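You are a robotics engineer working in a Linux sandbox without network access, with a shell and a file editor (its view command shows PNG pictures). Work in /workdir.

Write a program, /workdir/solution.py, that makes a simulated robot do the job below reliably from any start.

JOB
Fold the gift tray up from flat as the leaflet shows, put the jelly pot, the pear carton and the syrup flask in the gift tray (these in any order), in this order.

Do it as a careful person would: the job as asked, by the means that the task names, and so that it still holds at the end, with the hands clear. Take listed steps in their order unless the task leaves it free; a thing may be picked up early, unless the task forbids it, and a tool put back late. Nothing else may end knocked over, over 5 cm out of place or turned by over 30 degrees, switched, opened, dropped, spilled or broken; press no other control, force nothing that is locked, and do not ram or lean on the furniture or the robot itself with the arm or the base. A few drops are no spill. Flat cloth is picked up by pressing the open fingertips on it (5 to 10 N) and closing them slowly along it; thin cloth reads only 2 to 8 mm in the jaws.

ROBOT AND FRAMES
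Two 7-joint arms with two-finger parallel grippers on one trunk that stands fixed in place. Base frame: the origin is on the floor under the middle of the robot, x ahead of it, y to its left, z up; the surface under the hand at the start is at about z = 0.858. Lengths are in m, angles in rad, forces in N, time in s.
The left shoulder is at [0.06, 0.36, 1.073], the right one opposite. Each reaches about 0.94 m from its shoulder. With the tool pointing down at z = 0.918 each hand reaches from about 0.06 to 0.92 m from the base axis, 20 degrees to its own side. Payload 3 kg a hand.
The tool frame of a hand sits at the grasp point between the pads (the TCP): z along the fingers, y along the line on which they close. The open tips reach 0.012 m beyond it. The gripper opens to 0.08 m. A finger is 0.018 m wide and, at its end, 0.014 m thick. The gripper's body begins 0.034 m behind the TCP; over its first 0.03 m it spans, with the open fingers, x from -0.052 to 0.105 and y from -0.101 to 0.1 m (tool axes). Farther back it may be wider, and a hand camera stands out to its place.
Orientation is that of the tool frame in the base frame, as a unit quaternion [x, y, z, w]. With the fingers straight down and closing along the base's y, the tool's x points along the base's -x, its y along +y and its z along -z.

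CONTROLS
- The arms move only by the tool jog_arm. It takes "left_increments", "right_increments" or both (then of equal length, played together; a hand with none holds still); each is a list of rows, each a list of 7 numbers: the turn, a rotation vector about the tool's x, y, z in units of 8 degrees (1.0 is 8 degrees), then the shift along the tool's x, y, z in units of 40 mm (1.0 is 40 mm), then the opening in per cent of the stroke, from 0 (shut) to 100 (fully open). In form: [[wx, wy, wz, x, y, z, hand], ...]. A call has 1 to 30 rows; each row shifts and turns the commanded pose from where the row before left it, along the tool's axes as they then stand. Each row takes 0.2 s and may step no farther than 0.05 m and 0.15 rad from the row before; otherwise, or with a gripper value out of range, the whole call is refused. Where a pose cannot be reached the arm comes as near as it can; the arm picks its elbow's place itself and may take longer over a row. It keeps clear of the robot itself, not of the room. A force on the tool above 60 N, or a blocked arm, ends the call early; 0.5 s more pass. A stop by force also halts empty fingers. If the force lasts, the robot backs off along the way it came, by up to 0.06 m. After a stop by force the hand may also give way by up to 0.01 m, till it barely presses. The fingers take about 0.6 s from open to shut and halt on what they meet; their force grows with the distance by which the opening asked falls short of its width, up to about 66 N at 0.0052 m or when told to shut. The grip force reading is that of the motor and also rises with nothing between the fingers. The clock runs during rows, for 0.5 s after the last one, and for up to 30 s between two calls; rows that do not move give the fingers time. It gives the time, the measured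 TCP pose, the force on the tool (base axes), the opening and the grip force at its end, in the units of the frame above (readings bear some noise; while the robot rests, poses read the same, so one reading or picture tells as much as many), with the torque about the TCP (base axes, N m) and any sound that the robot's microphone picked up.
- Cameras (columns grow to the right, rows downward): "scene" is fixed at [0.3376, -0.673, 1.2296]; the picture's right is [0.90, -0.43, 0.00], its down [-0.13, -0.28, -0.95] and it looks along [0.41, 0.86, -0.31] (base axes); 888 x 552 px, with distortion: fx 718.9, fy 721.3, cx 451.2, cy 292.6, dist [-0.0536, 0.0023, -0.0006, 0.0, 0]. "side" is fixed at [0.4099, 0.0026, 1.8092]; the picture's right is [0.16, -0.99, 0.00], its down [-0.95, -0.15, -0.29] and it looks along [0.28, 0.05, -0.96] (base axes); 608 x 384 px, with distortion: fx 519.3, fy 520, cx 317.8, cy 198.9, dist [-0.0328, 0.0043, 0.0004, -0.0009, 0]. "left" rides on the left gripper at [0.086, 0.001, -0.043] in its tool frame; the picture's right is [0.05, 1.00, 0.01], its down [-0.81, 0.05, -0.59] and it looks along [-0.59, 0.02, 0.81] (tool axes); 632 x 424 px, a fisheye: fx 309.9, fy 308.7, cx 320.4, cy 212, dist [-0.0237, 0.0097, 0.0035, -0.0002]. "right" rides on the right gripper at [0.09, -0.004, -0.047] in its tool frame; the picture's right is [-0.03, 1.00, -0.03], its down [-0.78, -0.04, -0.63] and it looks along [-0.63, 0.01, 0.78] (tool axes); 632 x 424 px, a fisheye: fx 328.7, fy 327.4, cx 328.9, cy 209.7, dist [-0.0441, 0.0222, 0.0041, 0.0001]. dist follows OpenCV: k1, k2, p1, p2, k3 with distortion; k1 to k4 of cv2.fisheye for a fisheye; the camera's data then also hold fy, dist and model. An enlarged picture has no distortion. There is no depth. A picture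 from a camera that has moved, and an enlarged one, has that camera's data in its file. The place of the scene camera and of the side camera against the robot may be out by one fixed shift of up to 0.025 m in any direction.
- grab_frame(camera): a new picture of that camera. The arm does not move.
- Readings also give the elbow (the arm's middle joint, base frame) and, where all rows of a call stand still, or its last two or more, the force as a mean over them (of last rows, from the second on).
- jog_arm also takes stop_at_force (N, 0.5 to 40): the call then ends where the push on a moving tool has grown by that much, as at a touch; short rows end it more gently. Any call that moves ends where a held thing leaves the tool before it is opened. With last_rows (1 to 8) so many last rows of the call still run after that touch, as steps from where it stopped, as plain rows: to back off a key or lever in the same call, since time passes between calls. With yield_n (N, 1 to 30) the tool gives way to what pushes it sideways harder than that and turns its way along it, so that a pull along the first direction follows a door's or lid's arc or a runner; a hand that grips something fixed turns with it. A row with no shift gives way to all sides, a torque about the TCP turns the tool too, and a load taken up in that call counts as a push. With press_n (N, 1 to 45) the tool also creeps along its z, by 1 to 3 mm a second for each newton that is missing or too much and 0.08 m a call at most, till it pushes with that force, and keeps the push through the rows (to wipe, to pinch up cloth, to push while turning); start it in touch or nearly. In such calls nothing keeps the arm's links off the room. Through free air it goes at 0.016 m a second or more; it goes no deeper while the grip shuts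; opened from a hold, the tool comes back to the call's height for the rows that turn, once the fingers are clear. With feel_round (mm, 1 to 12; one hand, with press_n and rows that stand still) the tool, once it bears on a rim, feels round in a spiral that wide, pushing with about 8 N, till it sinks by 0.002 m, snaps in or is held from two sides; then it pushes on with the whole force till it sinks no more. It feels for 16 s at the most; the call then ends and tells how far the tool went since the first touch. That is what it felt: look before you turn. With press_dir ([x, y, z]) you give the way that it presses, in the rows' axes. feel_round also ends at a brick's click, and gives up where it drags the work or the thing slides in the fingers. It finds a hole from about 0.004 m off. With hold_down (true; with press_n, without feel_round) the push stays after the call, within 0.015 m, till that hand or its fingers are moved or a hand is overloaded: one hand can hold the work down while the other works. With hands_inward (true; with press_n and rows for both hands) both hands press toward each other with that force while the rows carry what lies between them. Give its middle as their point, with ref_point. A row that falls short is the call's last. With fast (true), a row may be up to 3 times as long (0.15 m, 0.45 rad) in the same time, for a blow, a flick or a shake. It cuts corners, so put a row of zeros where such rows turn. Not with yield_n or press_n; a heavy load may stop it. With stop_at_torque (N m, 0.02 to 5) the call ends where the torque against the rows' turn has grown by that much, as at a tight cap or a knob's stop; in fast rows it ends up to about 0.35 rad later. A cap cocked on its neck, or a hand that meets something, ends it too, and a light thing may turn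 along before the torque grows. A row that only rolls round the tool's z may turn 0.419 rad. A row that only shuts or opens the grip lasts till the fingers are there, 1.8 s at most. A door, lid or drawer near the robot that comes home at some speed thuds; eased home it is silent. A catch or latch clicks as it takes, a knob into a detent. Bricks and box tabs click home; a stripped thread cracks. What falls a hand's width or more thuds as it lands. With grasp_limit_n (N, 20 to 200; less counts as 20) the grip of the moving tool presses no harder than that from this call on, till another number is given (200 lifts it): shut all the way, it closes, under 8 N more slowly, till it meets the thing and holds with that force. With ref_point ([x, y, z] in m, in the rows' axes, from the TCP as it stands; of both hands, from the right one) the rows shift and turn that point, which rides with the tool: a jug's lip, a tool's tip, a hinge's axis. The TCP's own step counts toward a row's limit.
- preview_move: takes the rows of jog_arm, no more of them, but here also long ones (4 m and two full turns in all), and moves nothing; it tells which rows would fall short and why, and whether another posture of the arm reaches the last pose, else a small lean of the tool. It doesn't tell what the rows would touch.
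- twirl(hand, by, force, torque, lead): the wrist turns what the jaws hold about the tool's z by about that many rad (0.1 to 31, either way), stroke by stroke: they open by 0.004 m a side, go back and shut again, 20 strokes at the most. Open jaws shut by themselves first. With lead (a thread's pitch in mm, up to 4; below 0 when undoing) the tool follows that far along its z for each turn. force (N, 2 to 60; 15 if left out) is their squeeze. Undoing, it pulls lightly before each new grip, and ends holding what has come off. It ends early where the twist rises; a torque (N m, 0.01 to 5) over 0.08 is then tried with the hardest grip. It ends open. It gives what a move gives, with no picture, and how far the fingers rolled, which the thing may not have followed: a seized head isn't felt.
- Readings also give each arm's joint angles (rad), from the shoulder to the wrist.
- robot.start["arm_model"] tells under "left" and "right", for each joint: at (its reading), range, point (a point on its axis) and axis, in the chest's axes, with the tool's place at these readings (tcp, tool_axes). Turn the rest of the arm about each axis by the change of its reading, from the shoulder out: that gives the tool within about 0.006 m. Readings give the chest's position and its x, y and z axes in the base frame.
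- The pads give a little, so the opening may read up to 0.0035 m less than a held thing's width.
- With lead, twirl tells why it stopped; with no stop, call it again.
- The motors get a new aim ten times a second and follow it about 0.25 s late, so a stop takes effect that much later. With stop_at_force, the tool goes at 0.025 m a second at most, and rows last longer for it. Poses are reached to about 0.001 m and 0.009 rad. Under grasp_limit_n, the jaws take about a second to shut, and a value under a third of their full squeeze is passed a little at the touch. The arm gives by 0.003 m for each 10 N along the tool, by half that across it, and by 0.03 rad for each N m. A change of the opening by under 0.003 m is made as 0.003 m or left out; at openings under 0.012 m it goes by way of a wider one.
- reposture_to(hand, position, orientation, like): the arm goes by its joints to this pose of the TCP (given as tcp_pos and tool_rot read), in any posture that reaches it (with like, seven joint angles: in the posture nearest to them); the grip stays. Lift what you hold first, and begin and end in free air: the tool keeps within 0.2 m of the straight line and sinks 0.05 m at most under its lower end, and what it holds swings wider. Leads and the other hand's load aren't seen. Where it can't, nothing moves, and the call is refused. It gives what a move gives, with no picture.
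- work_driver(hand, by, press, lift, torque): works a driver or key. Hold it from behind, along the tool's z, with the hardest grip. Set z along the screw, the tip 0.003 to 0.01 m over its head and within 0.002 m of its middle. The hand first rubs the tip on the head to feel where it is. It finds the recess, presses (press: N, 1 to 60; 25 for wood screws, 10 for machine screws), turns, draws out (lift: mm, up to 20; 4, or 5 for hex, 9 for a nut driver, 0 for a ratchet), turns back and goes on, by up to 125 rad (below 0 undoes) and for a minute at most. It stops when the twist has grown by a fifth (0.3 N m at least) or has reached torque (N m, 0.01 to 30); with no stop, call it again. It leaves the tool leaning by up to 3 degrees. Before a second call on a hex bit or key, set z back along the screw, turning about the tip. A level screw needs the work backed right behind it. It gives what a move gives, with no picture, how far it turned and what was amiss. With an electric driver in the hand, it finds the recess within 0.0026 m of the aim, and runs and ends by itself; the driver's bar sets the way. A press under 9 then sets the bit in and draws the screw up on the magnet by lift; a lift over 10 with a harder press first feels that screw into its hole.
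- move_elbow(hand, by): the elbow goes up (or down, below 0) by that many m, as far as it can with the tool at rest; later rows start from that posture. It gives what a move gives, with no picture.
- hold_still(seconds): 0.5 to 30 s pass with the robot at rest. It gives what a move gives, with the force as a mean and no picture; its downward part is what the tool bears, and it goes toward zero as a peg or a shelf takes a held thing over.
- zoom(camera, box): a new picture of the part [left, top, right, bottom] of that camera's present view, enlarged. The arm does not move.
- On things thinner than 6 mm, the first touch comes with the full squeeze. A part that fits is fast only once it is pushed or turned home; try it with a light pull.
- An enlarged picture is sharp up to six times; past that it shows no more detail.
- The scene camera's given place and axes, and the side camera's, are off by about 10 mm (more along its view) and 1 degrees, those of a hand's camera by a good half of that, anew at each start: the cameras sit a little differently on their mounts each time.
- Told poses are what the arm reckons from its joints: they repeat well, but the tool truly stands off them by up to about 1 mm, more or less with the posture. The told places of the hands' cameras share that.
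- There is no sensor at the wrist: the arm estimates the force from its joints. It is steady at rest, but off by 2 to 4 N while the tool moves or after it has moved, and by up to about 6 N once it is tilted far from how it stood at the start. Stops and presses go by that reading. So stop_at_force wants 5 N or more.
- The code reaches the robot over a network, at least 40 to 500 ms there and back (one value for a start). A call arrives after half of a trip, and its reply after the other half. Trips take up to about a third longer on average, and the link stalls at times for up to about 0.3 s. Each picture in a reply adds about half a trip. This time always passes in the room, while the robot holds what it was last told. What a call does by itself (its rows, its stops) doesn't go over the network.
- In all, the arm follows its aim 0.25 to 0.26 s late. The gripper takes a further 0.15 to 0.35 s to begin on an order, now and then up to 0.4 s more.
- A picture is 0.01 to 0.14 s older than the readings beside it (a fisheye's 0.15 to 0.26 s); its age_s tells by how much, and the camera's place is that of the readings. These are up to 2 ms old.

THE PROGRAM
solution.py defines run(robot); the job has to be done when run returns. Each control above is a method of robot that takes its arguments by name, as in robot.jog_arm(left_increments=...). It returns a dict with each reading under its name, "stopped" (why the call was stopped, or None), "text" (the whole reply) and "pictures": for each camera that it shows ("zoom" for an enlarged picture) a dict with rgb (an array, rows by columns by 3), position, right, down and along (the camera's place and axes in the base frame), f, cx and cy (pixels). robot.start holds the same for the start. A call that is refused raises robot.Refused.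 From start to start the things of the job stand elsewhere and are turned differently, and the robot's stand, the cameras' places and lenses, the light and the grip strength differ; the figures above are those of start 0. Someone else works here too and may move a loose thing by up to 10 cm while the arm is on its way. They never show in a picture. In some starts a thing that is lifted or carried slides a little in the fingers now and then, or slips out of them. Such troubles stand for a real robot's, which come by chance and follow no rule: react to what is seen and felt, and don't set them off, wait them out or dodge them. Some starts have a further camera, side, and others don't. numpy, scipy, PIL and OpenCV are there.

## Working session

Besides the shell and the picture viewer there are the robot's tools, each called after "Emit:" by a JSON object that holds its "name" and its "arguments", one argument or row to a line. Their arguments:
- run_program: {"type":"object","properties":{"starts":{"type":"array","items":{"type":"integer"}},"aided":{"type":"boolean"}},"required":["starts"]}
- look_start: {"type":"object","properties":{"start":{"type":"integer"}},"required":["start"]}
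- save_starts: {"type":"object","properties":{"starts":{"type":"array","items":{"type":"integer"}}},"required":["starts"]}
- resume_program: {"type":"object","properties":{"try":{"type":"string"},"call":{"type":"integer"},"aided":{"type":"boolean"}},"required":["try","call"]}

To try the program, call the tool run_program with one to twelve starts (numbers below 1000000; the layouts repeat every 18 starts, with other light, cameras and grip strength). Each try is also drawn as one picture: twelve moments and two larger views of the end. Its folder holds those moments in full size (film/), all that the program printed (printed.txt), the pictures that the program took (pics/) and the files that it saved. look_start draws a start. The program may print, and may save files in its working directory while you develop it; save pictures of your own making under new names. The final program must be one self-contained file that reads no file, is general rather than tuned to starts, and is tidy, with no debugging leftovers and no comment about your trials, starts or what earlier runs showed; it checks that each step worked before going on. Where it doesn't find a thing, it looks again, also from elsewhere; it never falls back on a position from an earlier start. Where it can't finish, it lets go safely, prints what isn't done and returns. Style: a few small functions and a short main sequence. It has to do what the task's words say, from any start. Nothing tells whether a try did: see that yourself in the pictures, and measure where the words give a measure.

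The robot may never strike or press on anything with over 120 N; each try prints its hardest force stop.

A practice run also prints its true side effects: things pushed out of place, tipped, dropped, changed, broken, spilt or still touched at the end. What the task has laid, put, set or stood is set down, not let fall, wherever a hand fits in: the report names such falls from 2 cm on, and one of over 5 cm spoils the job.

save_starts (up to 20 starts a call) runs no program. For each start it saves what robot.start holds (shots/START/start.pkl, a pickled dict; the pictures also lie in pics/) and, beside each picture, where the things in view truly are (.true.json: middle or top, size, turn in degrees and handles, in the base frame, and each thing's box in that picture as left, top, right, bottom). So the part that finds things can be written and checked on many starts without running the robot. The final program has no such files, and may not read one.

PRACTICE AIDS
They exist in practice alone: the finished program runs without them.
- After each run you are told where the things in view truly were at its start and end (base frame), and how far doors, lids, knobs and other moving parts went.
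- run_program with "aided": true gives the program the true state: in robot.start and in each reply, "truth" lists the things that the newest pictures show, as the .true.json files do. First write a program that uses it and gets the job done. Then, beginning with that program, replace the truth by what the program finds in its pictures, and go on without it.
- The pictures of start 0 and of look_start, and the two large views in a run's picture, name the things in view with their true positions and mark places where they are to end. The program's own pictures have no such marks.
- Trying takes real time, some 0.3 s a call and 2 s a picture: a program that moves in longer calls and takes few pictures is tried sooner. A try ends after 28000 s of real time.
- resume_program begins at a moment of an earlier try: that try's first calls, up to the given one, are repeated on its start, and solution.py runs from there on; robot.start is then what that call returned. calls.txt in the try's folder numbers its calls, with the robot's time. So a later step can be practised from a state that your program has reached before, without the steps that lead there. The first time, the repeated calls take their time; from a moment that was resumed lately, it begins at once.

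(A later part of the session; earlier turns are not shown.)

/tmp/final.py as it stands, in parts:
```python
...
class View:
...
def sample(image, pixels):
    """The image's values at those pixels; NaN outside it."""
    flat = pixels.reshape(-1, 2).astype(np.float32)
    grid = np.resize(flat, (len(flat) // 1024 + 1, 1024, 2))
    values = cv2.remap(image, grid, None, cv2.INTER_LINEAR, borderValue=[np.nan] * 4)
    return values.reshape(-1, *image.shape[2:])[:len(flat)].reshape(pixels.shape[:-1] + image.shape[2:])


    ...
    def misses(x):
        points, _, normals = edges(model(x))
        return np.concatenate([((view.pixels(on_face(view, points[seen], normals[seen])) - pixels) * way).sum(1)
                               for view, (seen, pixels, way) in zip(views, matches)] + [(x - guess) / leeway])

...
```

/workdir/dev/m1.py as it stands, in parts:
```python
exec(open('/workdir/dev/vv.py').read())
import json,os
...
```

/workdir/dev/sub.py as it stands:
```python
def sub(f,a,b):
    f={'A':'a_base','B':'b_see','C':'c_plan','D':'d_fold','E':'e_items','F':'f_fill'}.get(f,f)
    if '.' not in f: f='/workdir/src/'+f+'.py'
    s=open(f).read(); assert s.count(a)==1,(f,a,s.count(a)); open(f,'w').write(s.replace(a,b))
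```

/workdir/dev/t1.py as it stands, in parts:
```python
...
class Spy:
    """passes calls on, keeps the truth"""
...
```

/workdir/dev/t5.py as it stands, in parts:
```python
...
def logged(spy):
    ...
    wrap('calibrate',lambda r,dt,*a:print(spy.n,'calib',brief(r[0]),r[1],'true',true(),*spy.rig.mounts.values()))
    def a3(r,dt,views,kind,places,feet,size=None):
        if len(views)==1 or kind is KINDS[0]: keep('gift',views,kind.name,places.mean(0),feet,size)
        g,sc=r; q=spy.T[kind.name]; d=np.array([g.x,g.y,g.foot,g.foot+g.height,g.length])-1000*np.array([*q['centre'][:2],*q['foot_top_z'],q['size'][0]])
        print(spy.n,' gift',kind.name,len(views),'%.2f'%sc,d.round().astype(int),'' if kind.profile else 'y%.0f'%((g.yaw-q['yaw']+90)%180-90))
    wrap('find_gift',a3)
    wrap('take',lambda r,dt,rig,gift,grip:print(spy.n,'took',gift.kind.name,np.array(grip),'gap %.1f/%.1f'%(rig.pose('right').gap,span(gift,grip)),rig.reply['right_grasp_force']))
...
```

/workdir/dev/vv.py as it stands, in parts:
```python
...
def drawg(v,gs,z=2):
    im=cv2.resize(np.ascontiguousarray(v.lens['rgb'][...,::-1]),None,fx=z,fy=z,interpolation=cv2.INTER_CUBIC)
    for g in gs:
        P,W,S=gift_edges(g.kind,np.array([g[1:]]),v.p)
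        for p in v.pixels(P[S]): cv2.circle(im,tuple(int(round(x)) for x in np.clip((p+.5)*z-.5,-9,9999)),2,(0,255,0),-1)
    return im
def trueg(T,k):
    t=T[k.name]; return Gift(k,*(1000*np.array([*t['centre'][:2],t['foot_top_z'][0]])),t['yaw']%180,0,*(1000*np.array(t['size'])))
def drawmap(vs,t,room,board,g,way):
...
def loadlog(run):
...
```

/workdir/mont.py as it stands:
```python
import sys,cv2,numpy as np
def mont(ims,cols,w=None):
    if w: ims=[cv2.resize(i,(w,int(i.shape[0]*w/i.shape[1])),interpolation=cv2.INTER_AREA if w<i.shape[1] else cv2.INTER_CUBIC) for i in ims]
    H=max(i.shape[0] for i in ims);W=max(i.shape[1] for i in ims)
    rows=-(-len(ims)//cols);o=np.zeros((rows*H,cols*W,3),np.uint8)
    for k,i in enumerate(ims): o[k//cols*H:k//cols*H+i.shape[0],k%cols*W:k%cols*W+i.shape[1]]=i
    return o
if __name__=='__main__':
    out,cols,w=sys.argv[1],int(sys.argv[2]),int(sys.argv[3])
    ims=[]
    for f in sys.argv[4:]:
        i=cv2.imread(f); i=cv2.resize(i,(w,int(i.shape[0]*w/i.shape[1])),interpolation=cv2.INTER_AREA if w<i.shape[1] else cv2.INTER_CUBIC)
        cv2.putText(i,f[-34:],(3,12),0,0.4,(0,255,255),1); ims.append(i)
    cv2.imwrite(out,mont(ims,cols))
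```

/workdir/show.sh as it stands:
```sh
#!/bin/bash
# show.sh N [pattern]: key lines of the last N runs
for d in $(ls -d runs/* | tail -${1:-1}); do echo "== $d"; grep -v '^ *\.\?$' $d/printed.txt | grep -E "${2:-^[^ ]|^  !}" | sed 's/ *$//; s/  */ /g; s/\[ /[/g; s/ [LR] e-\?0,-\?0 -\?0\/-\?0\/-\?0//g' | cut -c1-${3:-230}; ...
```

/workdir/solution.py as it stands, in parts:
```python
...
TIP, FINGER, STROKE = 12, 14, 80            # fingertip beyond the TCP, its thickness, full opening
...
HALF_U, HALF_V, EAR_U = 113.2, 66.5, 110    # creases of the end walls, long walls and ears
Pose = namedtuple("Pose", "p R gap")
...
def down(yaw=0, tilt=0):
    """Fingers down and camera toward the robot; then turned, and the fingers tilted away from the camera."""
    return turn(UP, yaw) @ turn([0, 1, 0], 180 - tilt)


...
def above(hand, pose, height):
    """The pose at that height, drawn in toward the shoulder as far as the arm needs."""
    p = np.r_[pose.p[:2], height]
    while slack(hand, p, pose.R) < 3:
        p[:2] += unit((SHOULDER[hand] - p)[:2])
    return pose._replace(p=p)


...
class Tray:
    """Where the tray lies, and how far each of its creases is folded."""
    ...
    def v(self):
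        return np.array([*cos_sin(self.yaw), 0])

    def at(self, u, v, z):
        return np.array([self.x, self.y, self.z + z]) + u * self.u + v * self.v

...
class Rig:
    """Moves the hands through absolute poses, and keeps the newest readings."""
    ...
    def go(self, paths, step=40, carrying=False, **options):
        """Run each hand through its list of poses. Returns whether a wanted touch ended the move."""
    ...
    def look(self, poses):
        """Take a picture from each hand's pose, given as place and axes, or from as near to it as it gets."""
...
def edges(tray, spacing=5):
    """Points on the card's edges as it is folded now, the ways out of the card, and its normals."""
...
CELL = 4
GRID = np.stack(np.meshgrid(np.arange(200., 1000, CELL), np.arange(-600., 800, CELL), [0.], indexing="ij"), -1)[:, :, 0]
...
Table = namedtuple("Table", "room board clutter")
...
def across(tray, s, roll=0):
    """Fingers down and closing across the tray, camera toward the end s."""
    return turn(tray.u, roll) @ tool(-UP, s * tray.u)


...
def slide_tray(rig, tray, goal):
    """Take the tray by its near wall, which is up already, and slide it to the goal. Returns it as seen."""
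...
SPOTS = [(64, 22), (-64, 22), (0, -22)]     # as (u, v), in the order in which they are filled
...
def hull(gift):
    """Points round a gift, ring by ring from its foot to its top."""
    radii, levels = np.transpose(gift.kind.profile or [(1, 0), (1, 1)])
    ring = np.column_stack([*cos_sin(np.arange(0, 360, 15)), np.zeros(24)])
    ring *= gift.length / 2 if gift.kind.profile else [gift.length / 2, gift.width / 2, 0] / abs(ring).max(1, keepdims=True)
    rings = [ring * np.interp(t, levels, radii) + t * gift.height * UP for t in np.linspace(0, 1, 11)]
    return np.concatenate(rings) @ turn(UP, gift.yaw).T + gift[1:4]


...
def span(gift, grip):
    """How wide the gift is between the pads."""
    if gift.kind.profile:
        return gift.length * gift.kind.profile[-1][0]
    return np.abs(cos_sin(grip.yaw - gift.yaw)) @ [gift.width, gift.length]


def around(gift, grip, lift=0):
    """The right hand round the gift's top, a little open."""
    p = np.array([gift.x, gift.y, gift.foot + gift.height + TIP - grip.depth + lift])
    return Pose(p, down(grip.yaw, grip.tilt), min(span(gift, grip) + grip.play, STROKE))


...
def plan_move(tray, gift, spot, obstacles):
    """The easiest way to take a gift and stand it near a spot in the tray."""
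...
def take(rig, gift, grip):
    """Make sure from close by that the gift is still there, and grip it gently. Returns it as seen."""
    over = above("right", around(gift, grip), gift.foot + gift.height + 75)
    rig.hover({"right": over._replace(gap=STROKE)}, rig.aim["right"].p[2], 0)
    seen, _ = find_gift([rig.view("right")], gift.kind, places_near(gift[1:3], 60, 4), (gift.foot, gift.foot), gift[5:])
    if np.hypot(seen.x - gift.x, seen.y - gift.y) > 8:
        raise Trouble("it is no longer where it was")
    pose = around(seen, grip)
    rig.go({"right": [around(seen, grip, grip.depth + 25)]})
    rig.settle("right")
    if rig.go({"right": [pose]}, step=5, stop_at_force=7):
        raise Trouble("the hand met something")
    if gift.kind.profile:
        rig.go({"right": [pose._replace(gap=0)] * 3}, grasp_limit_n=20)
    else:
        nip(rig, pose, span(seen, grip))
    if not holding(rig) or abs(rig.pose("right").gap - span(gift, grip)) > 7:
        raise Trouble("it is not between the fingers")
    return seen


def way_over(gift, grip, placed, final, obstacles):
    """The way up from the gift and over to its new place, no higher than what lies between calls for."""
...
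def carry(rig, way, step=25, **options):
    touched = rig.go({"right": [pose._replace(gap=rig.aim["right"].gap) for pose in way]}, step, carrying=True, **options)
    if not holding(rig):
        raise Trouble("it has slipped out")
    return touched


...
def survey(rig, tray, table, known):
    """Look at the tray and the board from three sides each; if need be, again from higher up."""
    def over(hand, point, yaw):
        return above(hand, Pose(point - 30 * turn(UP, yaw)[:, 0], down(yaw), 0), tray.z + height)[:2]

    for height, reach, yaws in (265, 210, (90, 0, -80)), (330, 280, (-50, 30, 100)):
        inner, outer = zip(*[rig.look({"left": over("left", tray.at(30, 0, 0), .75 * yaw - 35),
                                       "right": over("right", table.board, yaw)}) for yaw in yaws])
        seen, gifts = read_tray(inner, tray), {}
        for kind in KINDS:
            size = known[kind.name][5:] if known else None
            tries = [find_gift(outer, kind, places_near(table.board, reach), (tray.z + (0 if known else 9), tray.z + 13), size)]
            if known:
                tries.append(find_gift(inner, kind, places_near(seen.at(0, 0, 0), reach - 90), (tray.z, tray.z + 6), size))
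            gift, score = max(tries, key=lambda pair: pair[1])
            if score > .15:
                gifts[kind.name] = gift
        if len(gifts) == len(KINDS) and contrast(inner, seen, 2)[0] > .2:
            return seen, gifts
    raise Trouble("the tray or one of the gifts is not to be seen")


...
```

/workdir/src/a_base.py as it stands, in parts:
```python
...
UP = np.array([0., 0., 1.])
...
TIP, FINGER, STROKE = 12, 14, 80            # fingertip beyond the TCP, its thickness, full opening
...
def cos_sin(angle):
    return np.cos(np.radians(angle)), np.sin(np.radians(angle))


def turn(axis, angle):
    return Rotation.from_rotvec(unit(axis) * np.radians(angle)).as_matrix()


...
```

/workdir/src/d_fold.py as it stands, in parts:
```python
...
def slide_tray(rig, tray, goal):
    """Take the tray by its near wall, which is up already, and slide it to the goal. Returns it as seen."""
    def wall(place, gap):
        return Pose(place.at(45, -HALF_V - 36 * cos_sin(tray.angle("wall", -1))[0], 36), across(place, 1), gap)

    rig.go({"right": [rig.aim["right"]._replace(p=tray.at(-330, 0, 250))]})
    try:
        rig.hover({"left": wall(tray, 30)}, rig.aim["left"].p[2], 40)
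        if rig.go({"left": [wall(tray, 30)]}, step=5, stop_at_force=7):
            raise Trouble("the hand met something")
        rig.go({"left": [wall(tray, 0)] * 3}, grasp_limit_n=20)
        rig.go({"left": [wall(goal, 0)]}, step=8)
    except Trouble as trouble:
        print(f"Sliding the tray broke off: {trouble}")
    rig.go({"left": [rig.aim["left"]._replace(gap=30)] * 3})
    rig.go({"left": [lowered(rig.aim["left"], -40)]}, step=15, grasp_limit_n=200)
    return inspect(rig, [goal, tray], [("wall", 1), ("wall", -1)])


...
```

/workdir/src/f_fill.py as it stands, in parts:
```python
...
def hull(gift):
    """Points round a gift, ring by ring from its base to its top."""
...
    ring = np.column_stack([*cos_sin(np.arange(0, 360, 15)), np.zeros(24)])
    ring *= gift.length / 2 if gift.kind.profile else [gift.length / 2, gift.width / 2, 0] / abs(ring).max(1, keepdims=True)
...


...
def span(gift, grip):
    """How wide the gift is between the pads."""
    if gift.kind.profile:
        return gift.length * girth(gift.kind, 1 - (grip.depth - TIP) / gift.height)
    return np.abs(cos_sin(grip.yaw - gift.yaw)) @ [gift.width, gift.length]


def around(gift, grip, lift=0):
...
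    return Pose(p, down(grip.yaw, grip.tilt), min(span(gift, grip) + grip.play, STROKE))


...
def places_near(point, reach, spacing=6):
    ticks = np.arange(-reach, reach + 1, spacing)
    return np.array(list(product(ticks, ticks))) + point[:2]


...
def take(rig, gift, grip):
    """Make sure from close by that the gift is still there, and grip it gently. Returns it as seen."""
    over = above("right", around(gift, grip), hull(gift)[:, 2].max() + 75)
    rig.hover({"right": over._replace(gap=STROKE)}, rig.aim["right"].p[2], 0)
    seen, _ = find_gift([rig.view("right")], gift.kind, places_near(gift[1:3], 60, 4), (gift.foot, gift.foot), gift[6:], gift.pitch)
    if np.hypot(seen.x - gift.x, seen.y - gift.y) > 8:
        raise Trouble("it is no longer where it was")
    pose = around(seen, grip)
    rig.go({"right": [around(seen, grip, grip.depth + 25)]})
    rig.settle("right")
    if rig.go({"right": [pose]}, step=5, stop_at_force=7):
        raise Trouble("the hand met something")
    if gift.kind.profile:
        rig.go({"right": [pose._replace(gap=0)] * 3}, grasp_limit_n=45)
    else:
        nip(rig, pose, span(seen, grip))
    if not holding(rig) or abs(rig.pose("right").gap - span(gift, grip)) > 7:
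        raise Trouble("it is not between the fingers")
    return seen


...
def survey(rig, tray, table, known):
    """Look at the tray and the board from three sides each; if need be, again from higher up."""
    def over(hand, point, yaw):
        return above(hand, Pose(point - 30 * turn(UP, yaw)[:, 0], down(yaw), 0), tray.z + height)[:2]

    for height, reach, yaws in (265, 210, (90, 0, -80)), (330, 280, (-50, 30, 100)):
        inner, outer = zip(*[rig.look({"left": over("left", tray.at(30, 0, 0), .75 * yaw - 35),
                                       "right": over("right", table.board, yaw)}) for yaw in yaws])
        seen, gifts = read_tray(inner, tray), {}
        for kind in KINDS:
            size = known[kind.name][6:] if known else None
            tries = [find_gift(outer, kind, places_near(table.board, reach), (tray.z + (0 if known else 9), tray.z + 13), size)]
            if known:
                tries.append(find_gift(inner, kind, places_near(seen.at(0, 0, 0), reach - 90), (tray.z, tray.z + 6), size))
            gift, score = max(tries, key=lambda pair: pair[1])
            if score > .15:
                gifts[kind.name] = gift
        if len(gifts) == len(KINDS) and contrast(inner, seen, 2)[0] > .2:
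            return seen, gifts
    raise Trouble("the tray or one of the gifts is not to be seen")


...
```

View /workdir/v/lying.png

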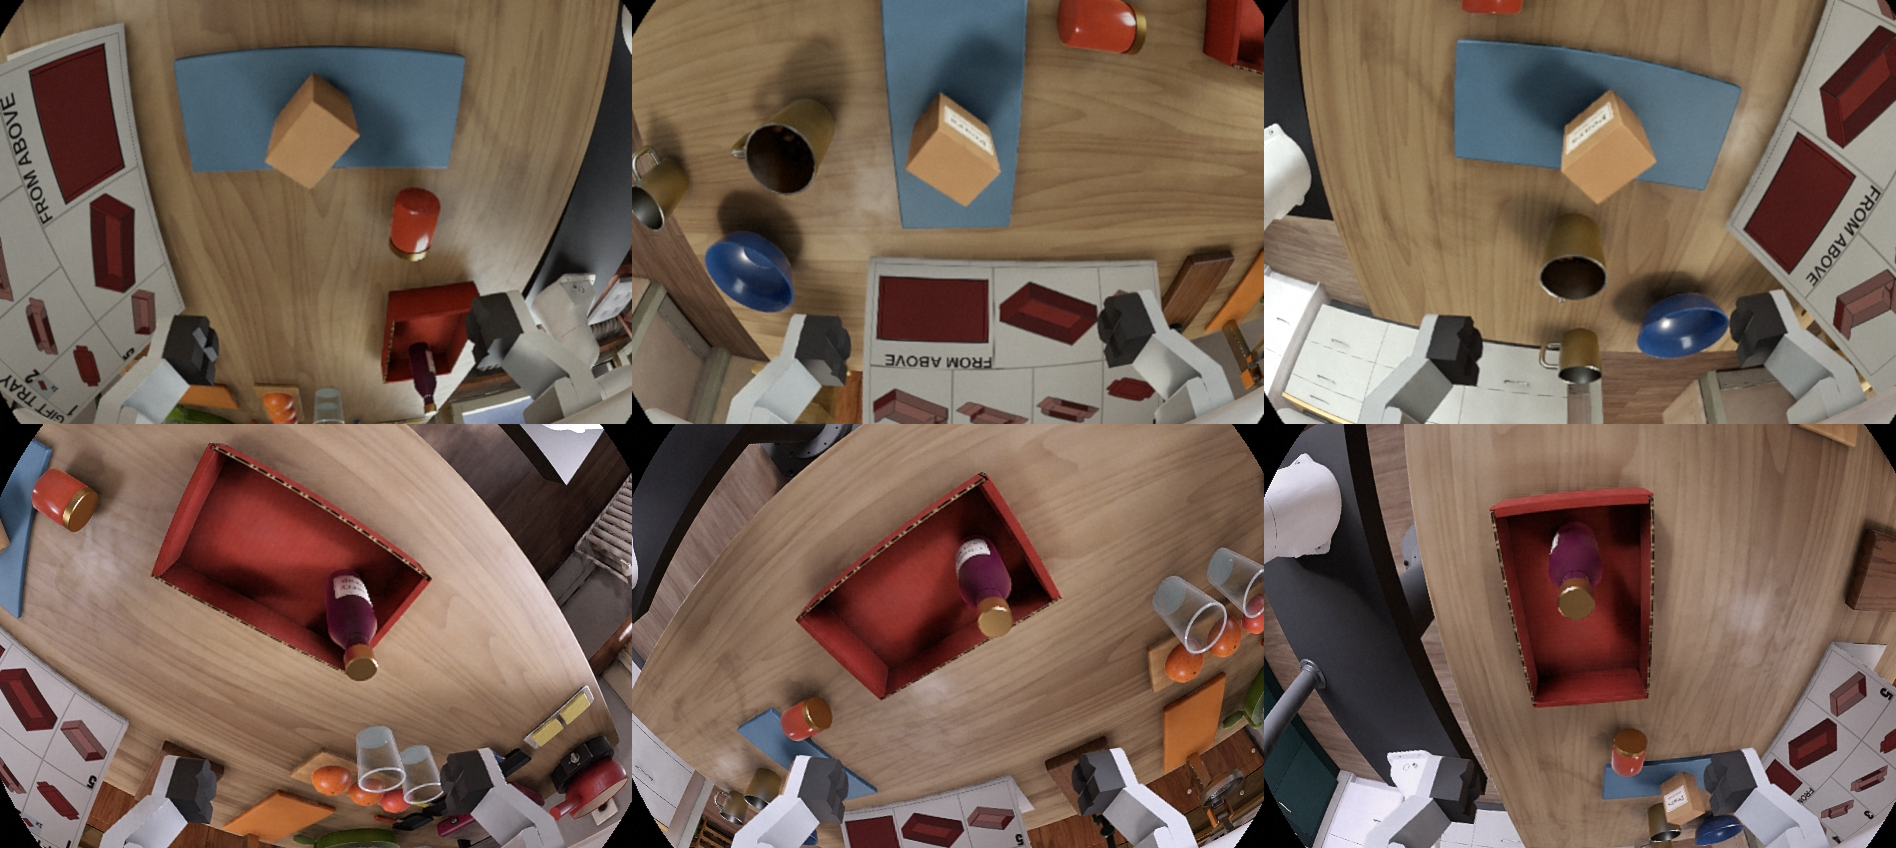

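```bash
cd /workdir && mkdir -p dev/bak128 && cp src/*.py dev/bak128/ && cat dev/sub.py && cat > src/e_items.py <<'E'


# ---------------------------------------------------------------- seeing the gifts

# Least and greatest length, width and height; the outline of a round one as (radius, height) shares;
# the tints that tell it from other things, by the share of its height at which they lie.
Kind = namedtuple("Kind", "name least most profile marks")
KINDS = [Kind("jelly pot", (41, 41, 55), (55, 55, 73), [(.96, 0), (.96, .8), (.97, 1)], {.93: (0, -.5)}),
         Kind("pear carton", (49, 34, 75), (64, 46, 96), None, {.93: (-.05, -.05)}),
         Kind("syrup flask", (36, 36, 115), (48, 48, 146),
              [(.98, 0), (.98, .58), (.85, .66), (.44, .8), (.44, .88), (.53, .885), (.53, 1)],
              {.6: (.55, .34), .9: (.15, -.55)})]
# A gift that stands has a pitch of 0; at 90 it lies with its top toward its yaw.
Gift = namedtuple("Gift", "kind x y foot yaw pitch length width height")


def girth(kind, share):
    """The share of its full thickness that a gift has at that share of its height."""
    radii, levels = np.transpose(kind.profile or [(1, 0)])
    return np.interp(share, levels, radii)


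def frame(shapes):
    """For one shape or many: the middle of the base, and the axes of length, width and height."""
    x, y, foot, yaw, pitch, length, _, height = np.transpose(shapes)
    R = Rotation.from_euler("yz", np.transpose([pitch, yaw]), degrees=True).as_matrix()
    c, s = cos_sin(pitch)
    middle = np.array([x, y, foot + (c * height + s * length) / 2])
    return (middle - R[..., 2].T * height / 2).T, R


def box_edges(length, width, height, eye):
    """In its own axes: points on a box's edges, the edges' directions, and which of them the eye sees."""
    a, b = length / 2 * [1, 0, 0], width / 2 * [0, 1, 0]
    sides, t = [a, b, -a, -b], np.linspace(.15, .85, 3)[:, None]
    shows = [((eye - side) * side).sum(-1) > 0 for side in sides]
    for i, side in enumerate(sides):
        rim = side + (2 * t - 1) * sides[i - 1]
        yield rim + height * UP, sides[i - 1], shows[i] | (eye[..., 2] > height[..., 0])
        yield rim, sides[i - 1], shows[i] | (eye[..., 2] < 0)
        yield side + sides[i - 1] + t * height * UP, UP, shows[i] ^ shows[i - 1]


def round_edges(kind, radius, height, eye):
    """The same for the top, the base and the outline of a round gift."""
    def flat(angle):
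        return np.concatenate([np.cos(angle), np.sin(angle), 0 * angle], -1)

    facing = np.arctan2(eye[..., 1:2], eye[..., :1])
    ring, arc = np.radians(np.arange(0, 360, 24))[:, None], facing + np.linspace(-.8, .8, 3)[:, None]
    shows = (eye[..., 2:] > height) | (np.cos(ring - facing) > .2)
    yield height * UP + flat(ring) * girth(kind, 1) * radius, flat(ring + np.pi / 2), shows[..., 0]
    yield flat(arc) * girth(kind, 0) * radius, flat(arc + np.pi / 2), True
    t = np.linspace(.1, .95, kind.most[2] // 14)[:, None]
    r = girth(kind, t) * radius
    slope = (girth(kind, t + .01) * radius - r) / (.01 * height)
    graze = (r + slope * (eye[..., 2:] - t * height)) / np.hypot(eye[..., :1], eye[..., 1:2])
    for sign in (1, -1):
        way = flat(facing + sign * np.arccos(np.clip(graze, -1, 1)))
        yield t * height * UP + r * way, UP + slope * way, abs(graze[..., 0]) < 1


def gift_edges(kind, shapes, eye):
    """Points on the edges of many guessed shapes, the edges' directions, and which of them the eye sees."""
    base, R = frame(shapes)
    length, width, height = shapes.T[5:, :, None, None]
    eye, back = (eye - base)[:, None] @ R, R.transpose(0, 2, 1)
    parts = list(round_edges(kind, length / 2, height, eye) if kind.profile else box_edges(length, width, height, eye))
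    return (np.concatenate([points for points, _, _ in parts], 1) @ back + base[:, None],
            np.concatenate([np.broadcast_to(ways, points.shape) for points, ways, _ in parts], 1) @ back,
            np.concatenate([np.broadcast_to(shows, points.shape[:2]) for points, _, shows in parts], 1))


def tint_misses(views, kind, shapes):
    """How far the tints are off at each guessed shape's marks: on its axis, or along its upper side if it lies."""
    (base, R), misses = frame(shapes), []
    for (share, mark), view in product(kind.marks.items(), views):
        rise = -R[:, 2, :1] * girth(kind, share) * shapes[:, 5:6] / 2
        tint = view.tint(base + share * shapes[:, 7:] * R[..., 2] + rise * UP)
        strength = np.maximum(np.linalg.norm(tint, axis=1, keepdims=True) / .65, 1)
        misses.append(np.linalg.norm(tint / strength - mark, axis=1))
    return np.ma.masked_invalid(np.clip(misses, .2, .8)).mean(0).filled(.8) - .2


def gift_scores(views, kind, shapes, reach):
    """How well each guessed shape fits: its edges should stand out from their surroundings, its tints match."""
    found, wanted = 0, 20
    for view in views:
        points, ways, shows = gift_edges(kind, shapes, view.p)
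        aside = np.cross(ways, points - view.p)
        pixels = view.pixels(points)
        aside = view.pixels(points + aside * reach / np.linalg.norm(aside, axis=-1, keepdims=True)) - pixels
        steps = np.linalg.norm(np.diff([np.log(sample(view.rgb, pixels + k * aside) + 12) for k in (-3, -1, 1, 3)], axis=0), axis=-1)
        edge = np.tensordot([-.3, 1, -.3], steps / (steps + .12), 1)
        shows = shows & np.isfinite(edge)
        found, wanted = found + np.where(shows, edge, 0).sum(1), wanted + shows.sum(1)
    return found / wanted - .3 * tint_misses(views, kind, shapes)


def find_gift(views, kind, places, feet, size=None, pitch=0):
    """Breed the best fitting shape from guesses at the given places. Returns it and its score."""
    rng = np.random.default_rng(0)
    low = np.r_[-np.inf, -np.inf, feet[0], -np.inf, pitch, size or kind.least]
    high = np.r_[np.inf, np.inf, feet[1], np.inf, pitch, size or kind.most]
    shapes = np.column_stack([places, rng.uniform([feet[0], 0, *low[4:]], [feet[1], 360, *high[4:]], (len(places), 6))])
    for reach in np.geomspace(5, 1, 20):
        scores = np.concatenate([gift_scores(views, kind, part, reach) for part in np.array_split(shapes, len(shapes) // 500 + 1)])
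        shapes = shapes[np.argsort(-scores)]
        best_of_cell = np.unique(shapes[:, :2] // (.4 * reach ** 2), axis=0, return_index=True)[1]
        best = shapes[np.sort(best_of_cell)[:int(12 * reach ** 2)]]
        shapes = np.resize(best, (2000, 8))
        shapes[len(best):] += rng.normal(size=(2000 - len(best), 8)) * reach * [.5, .5, .6, .7 * reach, 0, .6, .6, 1.2]
        shapes[len(best)::7, 3] += 180
        shapes = np.clip(shapes, low, high)
    return Gift(kind, *best[0]), scores.max()
E
python3 - <<'E'
exec(open('/workdir/dev/sub.py').read())
sub('F','''    radii, levels = np.transpose(gift.kind.profile or [(1, 0), (1, 1)])
    ring =''','''    base, R = frame(gift[1:])
    ring =''')
sub('F','''    rings = [ring * np.interp(t, levels, radii) + t * gift.height * UP for t in np.linspace(0, 1, 11)]
    return np.concatenate(rings) @ turn(UP, gift.yaw).T + gift[1:4]
''','''    return np.concatenate([ring * girth(gift.kind, t) + t * gift.height * UP for t in np.linspace(0, 1, 11)]) @ R.T + base
''')
sub('F','from its foot to its top','from its base to its top')
sub('F','gift.length * gift.kind.profile[-1][0]','gift.length * girth(gift.kind, 1 - (grip.depth - TIP) / gift.height)')
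sub('F','''    """The right hand round the gift's top, a little open."""
    p = np.array([gift.x, gift.y, gift.foot + gift.height + TIP - grip.depth + lift])
''','''    """The right hand round the gift, a little open. Round one that lies it keeps a bit over the axis."""
    base, R = frame(gift[1:])
    p = base + (gift.height + TIP - grip.depth) * R[:, 2] + (lift + gift.pitch / 30) * UP
''')
sub('F','(gift.foot, gift.foot), gift[5:])','(gift.foot, gift.foot), gift[6:], gift.pitch)')
sub('F','known[kind.name][5:]','known[kind.name][6:]')
sub('F','grasp_limit_n=20)','grasp_limit_n=45)')
sub('F','gift.foot + gift.height + 75','hull(gift)[:, 2].max() + 75')
sub('/workdir/dev/vv.py',"t['yaw']%180,*","t['yaw']%180,0,*")
E
cat > dev/g1.py <<'E'
import sys; sys.path[:0]=['/workdir/dev']
from vv import *
for run in sys.argv[1:]:
    L=loadlog(run); e=[e for e in L if e['tag']=='gift'][0]
    for k in KINDS:
        t0=time.time(); g,s=find_gift(e['views'],k,places_near(e['extra'][1],210),e['extra'][2]); q=trueg(e['T'],k)
        print(run,k.name,'%.2f'%s,np.array(g[1:])-q[1:],'%.1fs'%(time.time()-t0))
E
python3 dev/g1.py 128_start41 128_start37 117_start12
```

```text
def sub(f,a,b):
    f={'A':'a_base','B':'b_see','C':'c_plan','D':'d_fold','E':'e_items','F':'f_fill'}.get(f,f)
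    if '.' not in f: f='/workdir/src/'+f+'.py'
    s=open(f).read(); assert s.count(a)==1,(f,a,s.count(a)); open(f,'w').write(s.replace(a,b))
128_start41 jelly pot 0.35 [  0.4  -1.1   1.3 517.5   0.   -2.6  -0.4   0.6] 1.2s
128_start41 pear carton 0.35 [  0.5  -0.4  -1.5 899.5   0.   -0.5   0.    2.8] 1.5s
128_start41 syrup flask 0.37 [  1.    0.2  -0.7 257.2   0.   -1.9   0.6   2.4] 1.6s
128_start37 jelly pot 0.32 [ -1.1  -1.6   1.  341.3   0.    1.7   2.   -3.1] 1.2s
128_start37 pear carton 0.35 [ -0.5  -0.9  -0.6 720.5   0.    1.2  -0.8   0.7] 1.4s
128_start37 syrup flask 0.35 [  0.5   0.7  -1.4 258.1   0.   -2.5   4.    2.6] 1.5s
117_start12 jelly pot 0.32 [ -0.3   0.6   2.  353.1   0.    3.2   1.6  -2.9] 1.3s
117_start12 pear carton 0.34 [  0.2   0.3   0.7 540.8   0.    0.3   0.3   0.1] 1.4s
117_start12 syrup flask 0.36 [  0.   -0.8   2.2 203.6   0.   -0.1  -2.8  -2. ] 1.6s
```

```bash
cd /workdir && grep -ln "state.pkl" dev/* *.sh *.py 2>/dev/null; grep -n "state.pkl" dev/*.py dev/*.sh 2>/dev/null| cut -c1-260; grep -H FOLDED runs/1[12]*/printed.txt; ls runs/*/state.pkl
```

```text
dev/t5.py
dev/t5.py:52:        print('FOLDED',spy.n); pickle.dump((vars(r),tuple(st['table']),spy.rig.mounts),open('state.pkl','wb'))
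runs/111_start11/printed.txt:FOLDED 287
runs/111_start13/printed.txt:FOLDED 269
runs/111_start14/printed.txt:FOLDED 251
runs/111_start15/printed.txt:FOLDED 246
runs/111_start16/printed.txt:FOLDED 234
runs/111_start9/printed.txt:FOLDED 285
runs/117_start12/printed.txt:FOLDED 260
runs/117_start14/printed.txt:FOLDED 250
runs/117_start16/printed.txt:FOLDED 297
runs/128_start37/printed.txt:FOLDED 330
runs/128_start38/printed.txt:FOLDED 275
runs/128_start40/printed.txt:FOLDED 278
runs/128_start41/printed.txt:FOLDED 332
runs/073_start17/state.pkl
runs/086_start1/state.pkl
runs/086_start3/state.pkl
runs/086_start4/state.pkl
runs/089_start0/state.pkl
runs/089_start1/state.pkl
runs/089_start3/state.pkl
runs/097_start0/state.pkl
runs/097_start4/state.pkl
runs/097_start5/state.pkl
runs/097_start6/state.pkl
runs/097_start7/state.pkl
runs/099_start10/state.pkl
runs/099_start2/state.pkl
runs/099_start8/state.pkl
runs/111_start11/state.pkl
runs/111_start13/state.pkl
runs/111_start14/state.pkl
runs/111_start15/state.pkl
runs/111_start16/state.pkl
runs/111_start9/state.pkl
runs/117_start12/state.pkl
runs/117_start14/state.pkl
runs/117_start16/state.pkl
runs/128_start37/state.pkl
runs/128_start38/state.pkl
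runs/128_start40/state.pkl
runs/128_start41/state.pkl
```

```bash
cd /workdir && cat > dev/mk.py <<'E'
import sys,pickle,zlib,base64,glob,numpy as np
runs='117_start12 117_start14 117_start16 128_start37 128_start38 128_start40 128_start41 111_start11 111_start13 111_start15 111_start9'.split()
S={}
for r in runs:
    t,tb,m=pickle.load(open(f'/workdir/runs/{r}/state.pkl','rb'))
    L=pickle.load(open(f'/workdir/runs/{r}/log.pkl','rb')); T=L[-1][3]
    key=[x for n in ('jelly pot','pear carton','syrup flask') for x in T[n]['size']]
    S[r]=dict(key=key,tray={k:(float(v) if k!='folds' else {a:float(b) for a,b in v.items()}) for k,v in t.items()},taken=np.packbits(tb[0]<0).tobytes(),board=tb[1].tolist(),clutter=tb[2].round().astype(int).tolist(),mounts={h:v.tolist() for h,v in m.items()})
blob=base64.b64encode(zlib.compress(pickle.dumps(S))).decode()
src=''.join(open(f).read() for f in sorted(glob.glob('/workdir/src/*.py')))+open('/workdir/dev/t1.py').read()+open('/workdir/dev/t5.py').read()
src+=f'''
import zlib,base64
ARGS={sys.argv[2:]!r}
def restore(robot):
    spy=Spy(robot); keep,wrap=logged(spy); rig=spy.rig=Rig(spy)
    for c in ('scene','left','right'): spy.grab_frame(camera=c)
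    S=pickle.loads(zlib.decompress(base64.b64decode({blob!r})))
    key=np.array([x for k in KINDS for x in (spy.T[k.name]['size'] if k.name in spy.T else [np.nan]*3)])
    name=min(S,key=lambda r:np.nansum(abs(key-S[r]['key']))); s=S[name]; print('state',name)
    rig.mounts={{h:np.array(v) for h,v in s['mounts'].items()}}
    taken=np.unpackbits(np.frombuffer(s['taken'],'u1'))[:GRID[...,0].size].reshape(GRID.shape[:2])>0
    room=CELL*(ndimage.distance_transform_edt(~taken)-ndimage.distance_transform_edt(taken))
    return spy,rig,Tray(**s['tray']),Table(room,np.array(s['board']),np.array(s['clutter'],float)),keep,wrap
'''+open(f'/workdir/dev/{sys.argv[1]}.py').read()
open('/workdir/solution.py','w').write(src)
E
python3 - <<'E'
exec(open('/workdir/dev/sub.py').read())
sub('/workdir/dev/t5.py',"feet,size=None):\n        if len(views)==1 or kind is KINDS[0]: keep('gift',views,kind.name,places.mean(0),feet,size)","feet,size=None,pitch=0):\n        if len(views)==1 or (kind is KINDS[0] and len(views)==3) or (len(views)>3 and not pitch): keep('gift',views,kind.name,places.mean(0),feet,size,pitch)")
sub('/workdir/dev/t5.py',"%180-90))\n    wrap('find_gift'","%180-90),'P%d yaw%.0f tilt%d'%(pitch,g.yaw%360,q['tilt']) if pitch or q['tilt']>5 else '')\n    wrap('find_gift'")
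E
cat > dev/drop.py <<'E'
def run(robot):
    try:
        spy,rig,tray,table,keep,wrap=restore(robot)
        if tray.y > 200: tray = slide_tray(rig, tray, Tray(*tray.at(180 - tray.y, 0, 0)[:2], tray.yaw, tray.z, tray.folds))
        tray,gifts=survey(rig,tray,table,{}); rng=np.random.default_rng(int(tray.z*100))
        print('sizes',{n:g[6:] for n,g in gifts.items()})
        left=dict(gifts)
        for f in (.62,.4,.2):
            mv=min((plan_move(tray,g,SPOTS[1],np.concatenate([edges(tray)[0],table.clutter+60*UP]+[hull(o) for o in left.values() if o is not g])) for g in left.values()),key=lambda m:m.cost); del left[mv.gift.kind.name]
            rig.go({"left": [Pose(tray.at(330, 0, 240), across(tray, 1), STROKE)]})
            g=take(rig,mv.gift,mv.grip); way=way_over(g,*mv[2:])
            carry(rig,way[:2]); at=lambda f,gap:Pose(way[1].p+f*(way[3].p-way[1].p),turn([*cos_sin(a),0],22)@way[1].R,gap)
            a=rng.uniform(0,360); carry(rig,[at(f,0)]); rig.go({'right':[at(f,80)]*4}); rig.rise(tray.z+260)
            print('DROPPED',g.kind.name,spy.n)
        def over(hand, point, yaw): return above(hand, Pose(point - 30 * turn(UP, yaw)[:, 0], down(yaw), 0), tray.z + height)[:2]
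        for height,u,point,yaws in (265,30,table.board,(90,0,-80)),(310,70,(table.board+tray.at(-HALF_U,0,0))/2,(-60,20,100)):
            vs=[v for yaw in yaws for v in rig.look({"left": over("left", tray.at(u, 0, 0), .75 * yaw - 35),"right": over("right", point, yaw)})]
            keep('fallen',vs,{n:g[6:] for n,g in gifts.items()},point,tray.z)
        print('gap',min(spy.log))
        for k in KINDS: print(spy.T[k.name])
    finally: print(' '*3000+'.')
E
python3 dev/mk.py drop; ls -la solution.py
```

```text
-rw-r--r-- 1 agent agent 207976 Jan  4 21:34 solution.py
```

Emit:
{"name": "resume_program", "arguments": {
  "try": "128_start38",
  "call": 275,
  "aided": true
}}

```text
start 38: the program ran to its end; ended at 651 s after 92 calls; force stops 0; side effects: gt syrup was dropped, not set down; gt jelly was dropped, not set down; gt pears was dropped, not set down; jelly pot was let fall 8 cm into its place; pear carton was let fall 6 cm into its place; syrup flask was let fall 9 cm into its place; picture: runs/131_start38/film.png
truly, at the start (base frame, m): gift tray middle [0.557, 0.203, 0.857], turned 92.0 degrees; jelly pot middle [0.495, -0.166, 0.898], turned 3.0 degrees; gift tray inside top [0.553, 0.203, 0.858], turned 92.0 degrees; pear carton middle [0.581, -0.178, 0.91], turned -6.0 degrees; syrup flask middle [0.669, -0.157, 0.932], turned 120.0 degrees; gift tray right board middle [0.575, -0.169, 0.861], turned -91.0 degrees; gift tray right outer wall middle [0.553, 0.34, 0.857], turned to 0.0 degrees (shut 90.0, open 0.0); gift tray front wall middle [0.648, 0.206, 0.857], turned to 0.0 degrees (shut 90.0, open 0.0); gift tray right wall top middle [0.552, 0.368, 0.857], turned to 0.0 degrees (shut 90.0, open 0.0); gift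 tray back wall middle [0.467, 0.2, 0.857], turned to 0.0 degrees (shut 90.0, open 0.0); gift tray right front ear middle [0.642, 0.345, 0.857], turned to 0.0 degrees (shut 90.0, open 0.0); gift tray right back ear middle [0.464, 0.339, 0.857], turned to 0.0 degrees (shut 90.0, open 0.0); hazelnut cup middle [0.581, -0.334, 0.893], turned -138.0 degrees; gift tray right inner wall middle [0.551, 0.395, 0.857], turned to 0.0 degrees (shut 90.0, open 0.0); gift tray left inner wall middle [0.563, 0.011, 0.857], turned to 0.0 degrees (shut 90.0, open 0.0); gift tray left wall top middle [0.562, 0.038, 0.857], turned to 0.0 degrees (shut 90.0, open 0.0)
truly, at the end (base frame, m): gift tray middle [0.488, 0.179, 0.857], turned 90.0 degrees; jelly pot middle [0.423, -0.047, 0.878], turned 10.0 degrees; gift tray inside top [0.484, 0.179, 0.858], turned 90.0 degrees; pear carton middle [0.572, -0.02, 0.9], turned 1.0 degrees; syrup flask middle [0.536, 0.011, 0.876], turned 91.0 degrees; gift tray right wall top middle [0.488, 0.29, 0.905], turned to 88.4 degrees (shut 90.0, open 0.0); gift tray right inner wall middle [0.488, 0.286, 0.881], turned to 90.7 degrees (shut 90.0, open 0.0); gift tray back wall middle [0.422, 0.179, 0.881], turned to 89.9 degrees (shut 90.0, open 0.0); gift tray right back ear middle [0.451, 0.289, 0.88], turned to 89.6 degrees (shut 90.0, open 0.0); gift tray right outer wall middle [0.488, 0.293, 0.881], turned to 89.4 degrees (shut 90.0, open 0.0); gift tray front wall middle [0.555, 0.18, 0.881], turned to 89.4 degrees (shut 90.0, open 0.0); gift tray left wall top middle [0.489, 0.069, 0.905], turned to 87.7 degrees (shut 90.0, open 0.0); gift tray right board middle [0.575, -0.169, 0.861], turned -91.0 degrees; gift tray left front ear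 middle [0.526, 0.07, 0.88], turned to 89.6 degrees (shut 90.0, open 0.0); gift tray left outer wall middle [0.489, 0.066, 0.881], turned to 89.4 degrees (shut 90.0, open 0.0); gift tray left inner wall middle [0.489, 0.073, 0.881], turned to 91.5 degrees (shut 90.0, open 0.0)
truly, parts that move: gift tray right outer wall turns from 90 (shut) to 0 (open) degrees: 0 at the start, -0.1 to 90.6 on the way, 89.4 at the end; gift tray front wall turns from 90 (shut) to 0 (open) degrees: 0 at the start, 0 to 159.5 on the way, 89.4 at the end; gift tray right wall top turns from 90 (shut) to 0 (open) degrees: 0 at the start, 0 to 89.9 on the way, 88.4 at the end; gift tray back wall turns from 90 (shut) to 0 (open) degrees: 0 at the start, -0.1 to 161.5 on the way, 89.9 at the end; gift tray right front ear turns from 90 (shut) to 0 (open) degrees: 0 at the start, -74.4 to 155.1 on the way, 89.6 at the end; gift tray right back ear turns from 90 (shut) to 0 (open) degrees: 0 at the start, -78.9 to 154.4 on the way, 89.6 at the end; gift tray right inner wall turns from 90 (shut) to 0 (open) degrees: 0 at the start, 0 to 130 on the way, 90.7 at the end; gift tray left inner wall turns from 90 (shut) to 0 (open) degrees: 0 at the start, 0 to 136.3 on the way, 91.5 at the end
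                                                                                                                                                                                                                                                                                                                                                                                                                                                                                                                                                                                                                                                                                                                                                                                                                                                                                                                                                                                                                                                                                                                                                                                                                                                                                                                                                                                                                                                                                                                                                                                                                                                                                                                                                                                                                                                                                                                                                                                                                                                                                                                                                                                                                                                                                                                                                                                                                                                                                                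                                                                                                  .
```

```bash
cd /workdir; ./show.sh 1 '^[^ ]|^  |rror' 200 | tail -32
```

```text
== runs/131_start38
state 128_start38
14 slide_tray err [-1.1 0.1 0.3] c0.39 (488.4 179.4 0.2 z855.5) w 89,90 L e90,90 89/88/91 R e90,90 89/88/92
 read (487.3 179.5 0.5 z855.2) w 89,90 L e90,90 90/90/90 R e90,90 90/90/90
 gap slide_tray 191 l7 l7 12 262 22 | L 250 266 R -17 22
24 gift jelly pot 3 0.32 [-3 0 1 -3 1]
24 gift pear carton 3 0.34 [-1 1 1 0 1] y-1
24 gift syrup flask 3 0.33 [0 1 -2 0 0]
24 survey err [-0.6 -0.4 -0. ] c0.35 (488.4 179.4 0.2 z855.5) w 89,90 L e90,90 89/88/91 R e90,90 89/88/92
 read (487.8 179.0 0.2 z855.2) w 89,90 L e90,90 90/90/90 R e90,90 90/90/90
 gap survey 183 bulge bulge 15 255 15 | L 121 255 R -13 15
sizes {'jelly pot': (np.float64(45.66177760176766), np.float64(54.415165121050904), np.float64(57.789669783098496)), 'pear carton': (np.float64(53.04857275150786), np.float64(37.36897086832048), np.fl
27 gift syrup flask 1 0.27 [1 1 -2 0 0]
30 took syrup flask [15 0 24 26] gap 23.2/22.9 30.8
DROPPED syrup flask 34
37 gift pear carton 1 0.30 [0 1 1 0 1] y-0
59 took pear carton [-6.7 0. 24. 26. ] gap 37.4/37.4 3.9
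DROPPED pear carton 63
66 gift jelly pot 1 0.27 [3 0 1 -3 1]
69 took jelly pot [30 0 24 26] gap 44.0/43.8 30.7
DROPPED jelly pot 73
gap (172, 'bulge', 'bulge', 90, 115, -3)
{'name': 'jelly pot', 'centre': [0.423, -0.047, 0.878], 'size': [0.045, 0.045, 0.061], 'yaw': 10.0, 'tilt': 90, 'foot_top_z': [0.852, 0.903]}
{'name': 'pear carton', 'centre': [0.572, -0.02, 0.9], 'size': [0.052, 0.037, 0.085], 'yaw': 1.0, 'tilt': 36, 'foot_top_z': [0.855, 0.946]}
{'name': 'syrup flask', 'centre': [0.536, 0.011, 0.876], 'size': [0.043, 0.043, 0.129], 'yaw': 91.0, 'tilt': 90, 'foot_top_z': [0.847, 0.906]}
```

```bash
cd /workdir && cat > dev/g2.py <<'E'
import sys; sys.path[:0]=['/workdir/dev']
from vv import *
for run in sys.argv[1:]:
    L=[e for e in loadlog(run) if e['tag']=='fallen']; e=L[1]; sizes,point,z=e['extra']; best=[]
    for k in KINDS:
        q=e['T'][k.name]; s=sizes[k.name]; res=[]
        for name,views in (('R2',e['views'][1::2]),('LR2',e['views'])):
            out=[]
            for size,pitch in [(s,0),(s,90)]+([] if k.profile else [((s[1],s[0],s[2]),90)]):
                t0=time.time(); g,sc=find_gift(views,k,places_near(point,280),(z,z+13),size,pitch)
                out.append('%.2f(%d,%d,%d y%d)'%(sc,g.x-1000*q['centre'][0],g.y-1000*q['centre'][1],g.foot-z,g.yaw%360)); res.append((sc,g))
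            print(run,k.name,'tilt',q['tilt'],name,*out,'%.1fs'%(time.time()-t0))
        best.append(max(res,key=lambda r:r[0])[1])
    ims=[drawg(v,best,1) for v in e['views']]
    cv2.imwrite('v/fallen.png',np.vstack([np.hstack(ims[1::2]),np.hstack(ims[::2])]))
E
python3 dev/g2.py 131_start38
```

```text
131_start38 jelly pot tilt 90 R2 0.15(-7,23,0 y246) 0.27(-2,0,0 y98) 1.2s
131_start38 jelly pot tilt 90 LR2 0.14(-6,25,0 y337) 0.28(-2,0,0 y99) 2.4s
131_start38 pear carton tilt 36 R2 0.20(-2,15,0 y183) 0.20(-45,19,0 y315) 0.19(-20,14,10 y38) 1.5s
131_start38 pear carton tilt 36 LR2 0.20(-2,15,0 y184) 0.20(-8,1,7 y94) 0.20(-40,47,6 y38) 2.6s
131_start38 syrup flask tilt 90 R2 0.11(-13,-5,2 y311) 0.20(0,-8,0 y172) 1.4s
131_start38 syrup flask tilt 90 LR2 0.10(-91,96,11 y158) 0.22(0,0,0 y179) 2.9s
```

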